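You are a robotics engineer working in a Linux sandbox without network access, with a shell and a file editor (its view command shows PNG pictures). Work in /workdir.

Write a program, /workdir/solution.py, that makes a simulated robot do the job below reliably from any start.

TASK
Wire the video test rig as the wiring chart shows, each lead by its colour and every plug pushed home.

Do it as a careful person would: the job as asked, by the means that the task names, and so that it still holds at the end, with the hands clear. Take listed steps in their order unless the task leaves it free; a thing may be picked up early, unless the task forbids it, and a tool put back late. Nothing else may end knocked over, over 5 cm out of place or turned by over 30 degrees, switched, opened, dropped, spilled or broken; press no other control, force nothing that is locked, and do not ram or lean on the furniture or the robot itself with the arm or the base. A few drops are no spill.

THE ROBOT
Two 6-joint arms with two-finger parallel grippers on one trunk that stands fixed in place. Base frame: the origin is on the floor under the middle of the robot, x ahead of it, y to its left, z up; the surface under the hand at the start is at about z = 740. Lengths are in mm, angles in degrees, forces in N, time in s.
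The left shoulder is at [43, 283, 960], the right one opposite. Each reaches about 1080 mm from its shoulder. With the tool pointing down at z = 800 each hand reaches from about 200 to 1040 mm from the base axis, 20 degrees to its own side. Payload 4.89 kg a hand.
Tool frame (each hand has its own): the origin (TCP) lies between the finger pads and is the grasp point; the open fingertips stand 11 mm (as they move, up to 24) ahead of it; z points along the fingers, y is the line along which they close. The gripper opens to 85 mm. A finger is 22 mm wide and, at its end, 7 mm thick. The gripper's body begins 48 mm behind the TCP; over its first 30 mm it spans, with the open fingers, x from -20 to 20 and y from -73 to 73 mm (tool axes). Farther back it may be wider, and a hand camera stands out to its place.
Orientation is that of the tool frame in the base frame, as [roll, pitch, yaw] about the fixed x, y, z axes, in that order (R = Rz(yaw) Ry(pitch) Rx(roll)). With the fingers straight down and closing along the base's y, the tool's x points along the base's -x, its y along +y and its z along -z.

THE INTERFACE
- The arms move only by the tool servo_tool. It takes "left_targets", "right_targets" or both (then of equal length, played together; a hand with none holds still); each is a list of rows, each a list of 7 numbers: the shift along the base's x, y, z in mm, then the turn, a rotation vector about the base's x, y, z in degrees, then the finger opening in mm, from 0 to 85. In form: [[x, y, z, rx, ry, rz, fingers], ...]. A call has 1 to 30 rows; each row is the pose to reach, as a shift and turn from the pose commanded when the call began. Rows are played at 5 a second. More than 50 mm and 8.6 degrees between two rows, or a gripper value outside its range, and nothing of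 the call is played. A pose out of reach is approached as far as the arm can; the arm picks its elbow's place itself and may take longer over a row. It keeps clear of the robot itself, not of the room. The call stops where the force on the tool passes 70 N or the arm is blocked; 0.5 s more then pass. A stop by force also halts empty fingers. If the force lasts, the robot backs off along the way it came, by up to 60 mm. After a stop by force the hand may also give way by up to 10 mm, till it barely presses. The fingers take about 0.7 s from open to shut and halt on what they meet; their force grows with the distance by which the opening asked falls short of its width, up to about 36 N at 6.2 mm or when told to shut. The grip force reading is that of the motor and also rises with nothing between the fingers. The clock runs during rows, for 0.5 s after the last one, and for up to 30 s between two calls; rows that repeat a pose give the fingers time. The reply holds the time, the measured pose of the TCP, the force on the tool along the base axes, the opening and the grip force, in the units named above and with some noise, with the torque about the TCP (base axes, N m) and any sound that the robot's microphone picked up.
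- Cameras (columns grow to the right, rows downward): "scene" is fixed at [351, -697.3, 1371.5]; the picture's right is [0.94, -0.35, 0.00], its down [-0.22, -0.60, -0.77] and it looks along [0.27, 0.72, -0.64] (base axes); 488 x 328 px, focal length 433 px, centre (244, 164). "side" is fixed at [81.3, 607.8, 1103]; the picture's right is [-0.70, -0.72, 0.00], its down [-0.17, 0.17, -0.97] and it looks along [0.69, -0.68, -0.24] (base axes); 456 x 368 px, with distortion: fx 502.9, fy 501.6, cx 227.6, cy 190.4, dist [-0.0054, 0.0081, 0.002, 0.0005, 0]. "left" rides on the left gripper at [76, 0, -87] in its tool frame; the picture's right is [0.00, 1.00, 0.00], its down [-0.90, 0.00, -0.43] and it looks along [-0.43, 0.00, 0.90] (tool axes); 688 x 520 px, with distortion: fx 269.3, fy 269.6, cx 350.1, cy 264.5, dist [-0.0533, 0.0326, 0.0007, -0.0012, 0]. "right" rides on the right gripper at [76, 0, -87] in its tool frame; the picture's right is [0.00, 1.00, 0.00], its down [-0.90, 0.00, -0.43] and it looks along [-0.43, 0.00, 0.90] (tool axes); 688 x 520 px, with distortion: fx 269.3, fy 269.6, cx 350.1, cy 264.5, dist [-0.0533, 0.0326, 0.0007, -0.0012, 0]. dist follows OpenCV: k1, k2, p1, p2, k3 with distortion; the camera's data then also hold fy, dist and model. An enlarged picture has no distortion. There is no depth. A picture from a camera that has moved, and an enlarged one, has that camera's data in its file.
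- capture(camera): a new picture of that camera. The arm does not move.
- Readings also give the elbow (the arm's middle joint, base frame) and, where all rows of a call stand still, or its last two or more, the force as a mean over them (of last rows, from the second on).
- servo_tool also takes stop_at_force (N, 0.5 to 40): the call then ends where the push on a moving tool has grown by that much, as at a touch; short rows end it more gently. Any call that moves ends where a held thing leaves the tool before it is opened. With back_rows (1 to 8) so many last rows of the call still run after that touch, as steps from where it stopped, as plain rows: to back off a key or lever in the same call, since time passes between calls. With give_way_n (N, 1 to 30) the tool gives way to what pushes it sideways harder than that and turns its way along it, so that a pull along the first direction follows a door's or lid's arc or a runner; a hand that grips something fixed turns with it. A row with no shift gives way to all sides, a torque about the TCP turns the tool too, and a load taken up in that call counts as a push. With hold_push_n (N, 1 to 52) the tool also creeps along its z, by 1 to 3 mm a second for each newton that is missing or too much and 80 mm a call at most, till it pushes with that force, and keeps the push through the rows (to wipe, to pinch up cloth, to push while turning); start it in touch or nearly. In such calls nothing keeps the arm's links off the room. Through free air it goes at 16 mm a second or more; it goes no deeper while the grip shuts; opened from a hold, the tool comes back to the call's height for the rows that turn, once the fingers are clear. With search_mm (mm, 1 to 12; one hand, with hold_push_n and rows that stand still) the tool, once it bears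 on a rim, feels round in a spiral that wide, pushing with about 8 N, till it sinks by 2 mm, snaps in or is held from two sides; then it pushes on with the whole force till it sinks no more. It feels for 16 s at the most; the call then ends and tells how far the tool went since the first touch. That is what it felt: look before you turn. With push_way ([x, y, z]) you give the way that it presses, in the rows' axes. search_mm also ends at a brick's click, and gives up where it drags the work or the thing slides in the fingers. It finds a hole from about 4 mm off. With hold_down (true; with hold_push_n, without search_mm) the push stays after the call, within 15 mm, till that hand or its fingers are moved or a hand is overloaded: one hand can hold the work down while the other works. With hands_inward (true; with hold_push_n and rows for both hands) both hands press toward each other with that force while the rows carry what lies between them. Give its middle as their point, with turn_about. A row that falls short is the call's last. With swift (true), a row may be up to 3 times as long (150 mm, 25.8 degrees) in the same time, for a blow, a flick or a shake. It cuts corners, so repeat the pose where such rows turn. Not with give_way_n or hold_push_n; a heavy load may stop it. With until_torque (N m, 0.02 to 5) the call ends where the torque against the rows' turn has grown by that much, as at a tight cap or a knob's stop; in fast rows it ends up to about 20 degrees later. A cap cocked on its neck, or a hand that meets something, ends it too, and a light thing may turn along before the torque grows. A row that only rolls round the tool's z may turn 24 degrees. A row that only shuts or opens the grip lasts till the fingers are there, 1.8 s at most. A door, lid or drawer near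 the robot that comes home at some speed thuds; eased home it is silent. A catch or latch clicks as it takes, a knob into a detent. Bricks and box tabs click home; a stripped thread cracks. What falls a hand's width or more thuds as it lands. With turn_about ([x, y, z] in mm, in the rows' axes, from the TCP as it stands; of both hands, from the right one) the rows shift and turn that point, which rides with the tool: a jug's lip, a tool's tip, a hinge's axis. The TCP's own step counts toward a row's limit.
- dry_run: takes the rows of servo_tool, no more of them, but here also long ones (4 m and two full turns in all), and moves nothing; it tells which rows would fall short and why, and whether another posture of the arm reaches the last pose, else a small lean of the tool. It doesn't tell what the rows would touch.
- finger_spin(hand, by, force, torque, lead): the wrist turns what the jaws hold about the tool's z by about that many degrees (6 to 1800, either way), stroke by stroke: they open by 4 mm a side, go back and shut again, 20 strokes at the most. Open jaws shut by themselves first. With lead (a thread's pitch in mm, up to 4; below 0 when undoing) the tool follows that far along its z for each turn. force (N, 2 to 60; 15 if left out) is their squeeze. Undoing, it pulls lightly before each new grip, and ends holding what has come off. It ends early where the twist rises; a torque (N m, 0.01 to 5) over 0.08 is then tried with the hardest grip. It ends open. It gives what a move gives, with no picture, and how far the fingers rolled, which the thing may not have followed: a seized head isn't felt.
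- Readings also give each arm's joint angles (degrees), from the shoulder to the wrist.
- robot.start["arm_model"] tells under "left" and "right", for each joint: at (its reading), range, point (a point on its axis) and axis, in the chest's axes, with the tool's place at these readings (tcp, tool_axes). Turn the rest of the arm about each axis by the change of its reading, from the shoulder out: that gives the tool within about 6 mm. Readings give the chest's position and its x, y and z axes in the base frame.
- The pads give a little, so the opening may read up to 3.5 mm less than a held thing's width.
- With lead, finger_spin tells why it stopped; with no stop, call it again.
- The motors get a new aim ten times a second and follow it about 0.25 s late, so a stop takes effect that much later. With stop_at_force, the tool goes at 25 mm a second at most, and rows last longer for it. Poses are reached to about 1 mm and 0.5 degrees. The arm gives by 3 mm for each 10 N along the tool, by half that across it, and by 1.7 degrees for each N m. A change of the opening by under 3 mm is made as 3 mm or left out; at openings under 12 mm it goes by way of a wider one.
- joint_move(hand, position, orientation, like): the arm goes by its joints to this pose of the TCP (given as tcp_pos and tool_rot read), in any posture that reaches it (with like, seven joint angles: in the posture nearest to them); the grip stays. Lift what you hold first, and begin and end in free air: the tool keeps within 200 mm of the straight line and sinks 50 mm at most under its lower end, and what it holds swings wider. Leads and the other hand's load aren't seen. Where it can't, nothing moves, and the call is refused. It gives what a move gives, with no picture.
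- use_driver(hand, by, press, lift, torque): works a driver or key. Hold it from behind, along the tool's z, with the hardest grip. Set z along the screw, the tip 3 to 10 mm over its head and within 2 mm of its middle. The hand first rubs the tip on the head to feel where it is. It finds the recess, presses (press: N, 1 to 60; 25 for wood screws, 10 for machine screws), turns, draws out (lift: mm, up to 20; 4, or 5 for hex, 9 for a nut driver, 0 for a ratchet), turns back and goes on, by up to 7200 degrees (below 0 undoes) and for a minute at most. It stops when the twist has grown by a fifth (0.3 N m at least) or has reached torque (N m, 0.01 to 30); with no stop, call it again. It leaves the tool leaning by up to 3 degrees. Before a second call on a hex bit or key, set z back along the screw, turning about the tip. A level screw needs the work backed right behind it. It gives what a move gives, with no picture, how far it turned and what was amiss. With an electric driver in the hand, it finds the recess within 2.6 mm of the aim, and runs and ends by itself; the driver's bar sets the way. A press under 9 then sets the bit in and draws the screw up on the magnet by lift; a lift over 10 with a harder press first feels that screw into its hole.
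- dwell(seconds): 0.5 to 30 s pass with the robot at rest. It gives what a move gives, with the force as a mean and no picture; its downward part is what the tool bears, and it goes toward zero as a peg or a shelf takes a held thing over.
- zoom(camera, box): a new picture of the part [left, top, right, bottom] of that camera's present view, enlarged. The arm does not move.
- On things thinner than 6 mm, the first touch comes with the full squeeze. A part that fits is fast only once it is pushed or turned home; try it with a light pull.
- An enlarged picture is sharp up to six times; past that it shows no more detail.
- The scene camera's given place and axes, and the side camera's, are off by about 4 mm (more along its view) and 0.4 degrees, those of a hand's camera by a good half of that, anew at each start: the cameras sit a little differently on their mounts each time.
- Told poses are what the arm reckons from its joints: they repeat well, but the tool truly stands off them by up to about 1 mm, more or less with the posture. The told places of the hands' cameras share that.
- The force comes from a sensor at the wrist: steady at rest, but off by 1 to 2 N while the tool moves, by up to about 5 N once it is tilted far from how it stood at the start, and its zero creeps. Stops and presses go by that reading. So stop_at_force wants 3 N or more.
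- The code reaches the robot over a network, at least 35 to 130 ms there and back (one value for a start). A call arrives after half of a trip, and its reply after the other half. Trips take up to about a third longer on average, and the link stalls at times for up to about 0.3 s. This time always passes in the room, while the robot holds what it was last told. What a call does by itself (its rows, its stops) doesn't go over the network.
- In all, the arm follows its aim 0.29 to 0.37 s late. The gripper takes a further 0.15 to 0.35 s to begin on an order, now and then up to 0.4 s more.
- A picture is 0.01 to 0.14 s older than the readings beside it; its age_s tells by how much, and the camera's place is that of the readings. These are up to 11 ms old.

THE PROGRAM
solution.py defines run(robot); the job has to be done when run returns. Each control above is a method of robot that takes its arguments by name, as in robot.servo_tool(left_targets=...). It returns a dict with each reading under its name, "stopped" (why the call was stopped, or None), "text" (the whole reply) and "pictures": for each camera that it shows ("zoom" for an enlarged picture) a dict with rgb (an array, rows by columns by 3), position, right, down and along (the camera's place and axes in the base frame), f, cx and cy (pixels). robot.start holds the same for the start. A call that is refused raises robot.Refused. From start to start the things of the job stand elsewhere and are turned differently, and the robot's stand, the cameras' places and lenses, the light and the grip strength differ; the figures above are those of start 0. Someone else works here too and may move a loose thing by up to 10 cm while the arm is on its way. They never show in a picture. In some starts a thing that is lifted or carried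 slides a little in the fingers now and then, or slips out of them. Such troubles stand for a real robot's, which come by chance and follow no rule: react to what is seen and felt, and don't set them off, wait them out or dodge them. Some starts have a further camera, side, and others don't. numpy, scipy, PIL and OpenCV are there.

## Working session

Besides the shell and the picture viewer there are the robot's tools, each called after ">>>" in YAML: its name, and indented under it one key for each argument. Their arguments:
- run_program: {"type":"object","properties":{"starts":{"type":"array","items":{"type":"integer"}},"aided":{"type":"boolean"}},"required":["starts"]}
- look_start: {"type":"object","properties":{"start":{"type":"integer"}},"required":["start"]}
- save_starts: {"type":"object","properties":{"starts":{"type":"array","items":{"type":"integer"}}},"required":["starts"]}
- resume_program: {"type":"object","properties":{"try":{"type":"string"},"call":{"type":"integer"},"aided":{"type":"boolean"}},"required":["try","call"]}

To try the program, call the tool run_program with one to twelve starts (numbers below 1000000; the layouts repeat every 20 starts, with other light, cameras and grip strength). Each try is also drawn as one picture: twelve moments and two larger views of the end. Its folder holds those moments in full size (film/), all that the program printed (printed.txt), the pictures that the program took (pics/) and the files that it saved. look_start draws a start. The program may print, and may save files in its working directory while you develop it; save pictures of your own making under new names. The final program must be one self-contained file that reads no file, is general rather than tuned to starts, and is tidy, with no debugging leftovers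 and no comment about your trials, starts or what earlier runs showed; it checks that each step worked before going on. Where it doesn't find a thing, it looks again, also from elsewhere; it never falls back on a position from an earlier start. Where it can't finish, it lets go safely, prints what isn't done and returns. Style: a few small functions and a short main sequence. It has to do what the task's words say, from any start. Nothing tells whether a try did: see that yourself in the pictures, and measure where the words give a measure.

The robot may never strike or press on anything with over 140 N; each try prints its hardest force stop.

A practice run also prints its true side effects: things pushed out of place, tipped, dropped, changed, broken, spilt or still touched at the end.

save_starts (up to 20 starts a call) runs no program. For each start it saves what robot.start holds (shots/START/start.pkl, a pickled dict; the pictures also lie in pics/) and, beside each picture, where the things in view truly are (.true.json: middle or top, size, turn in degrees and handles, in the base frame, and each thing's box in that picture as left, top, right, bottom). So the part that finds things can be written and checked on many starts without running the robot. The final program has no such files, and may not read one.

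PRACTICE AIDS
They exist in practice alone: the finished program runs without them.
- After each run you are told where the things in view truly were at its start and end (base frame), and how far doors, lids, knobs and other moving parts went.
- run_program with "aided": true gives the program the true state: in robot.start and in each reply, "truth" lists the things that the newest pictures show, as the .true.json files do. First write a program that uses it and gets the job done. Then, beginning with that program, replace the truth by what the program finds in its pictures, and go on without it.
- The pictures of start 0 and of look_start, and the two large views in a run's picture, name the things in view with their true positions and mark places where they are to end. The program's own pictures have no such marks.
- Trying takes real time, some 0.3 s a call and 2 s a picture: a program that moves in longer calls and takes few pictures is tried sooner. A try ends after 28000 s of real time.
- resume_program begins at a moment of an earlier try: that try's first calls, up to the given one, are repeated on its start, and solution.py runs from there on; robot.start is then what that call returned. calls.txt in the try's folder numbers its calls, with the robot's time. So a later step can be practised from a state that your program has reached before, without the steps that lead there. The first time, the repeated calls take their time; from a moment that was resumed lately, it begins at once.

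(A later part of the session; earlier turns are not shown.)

View /workdir/v/b152.png

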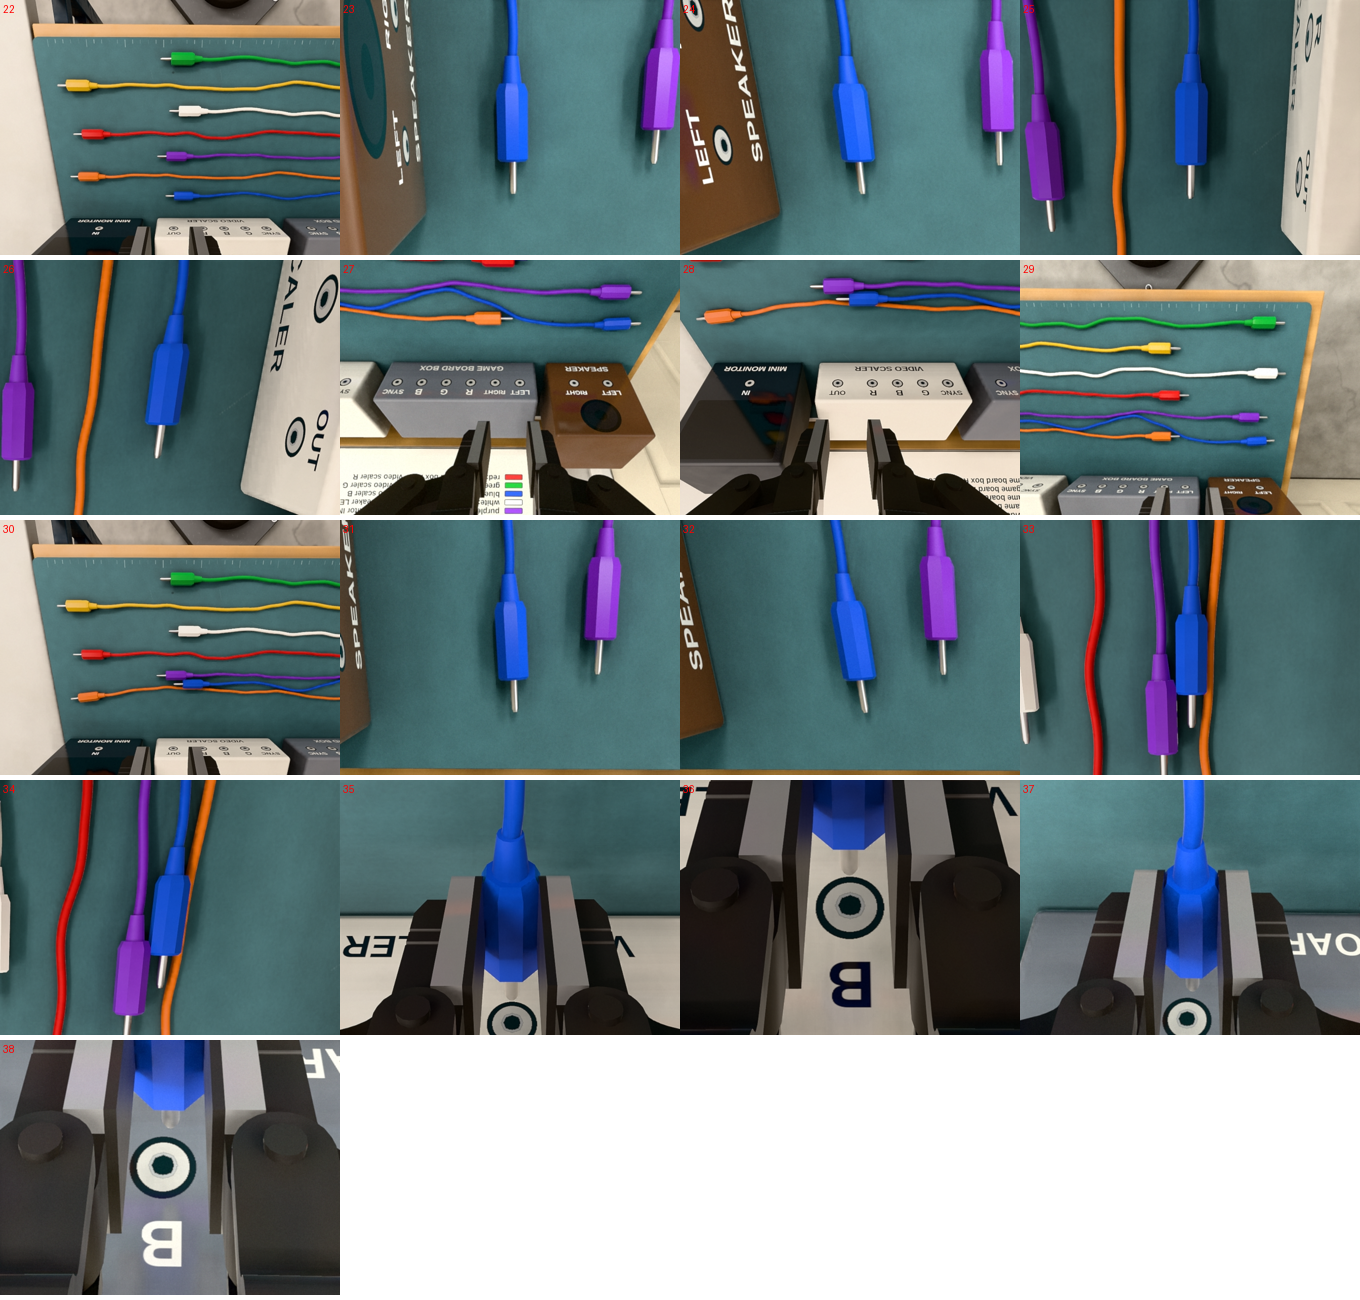

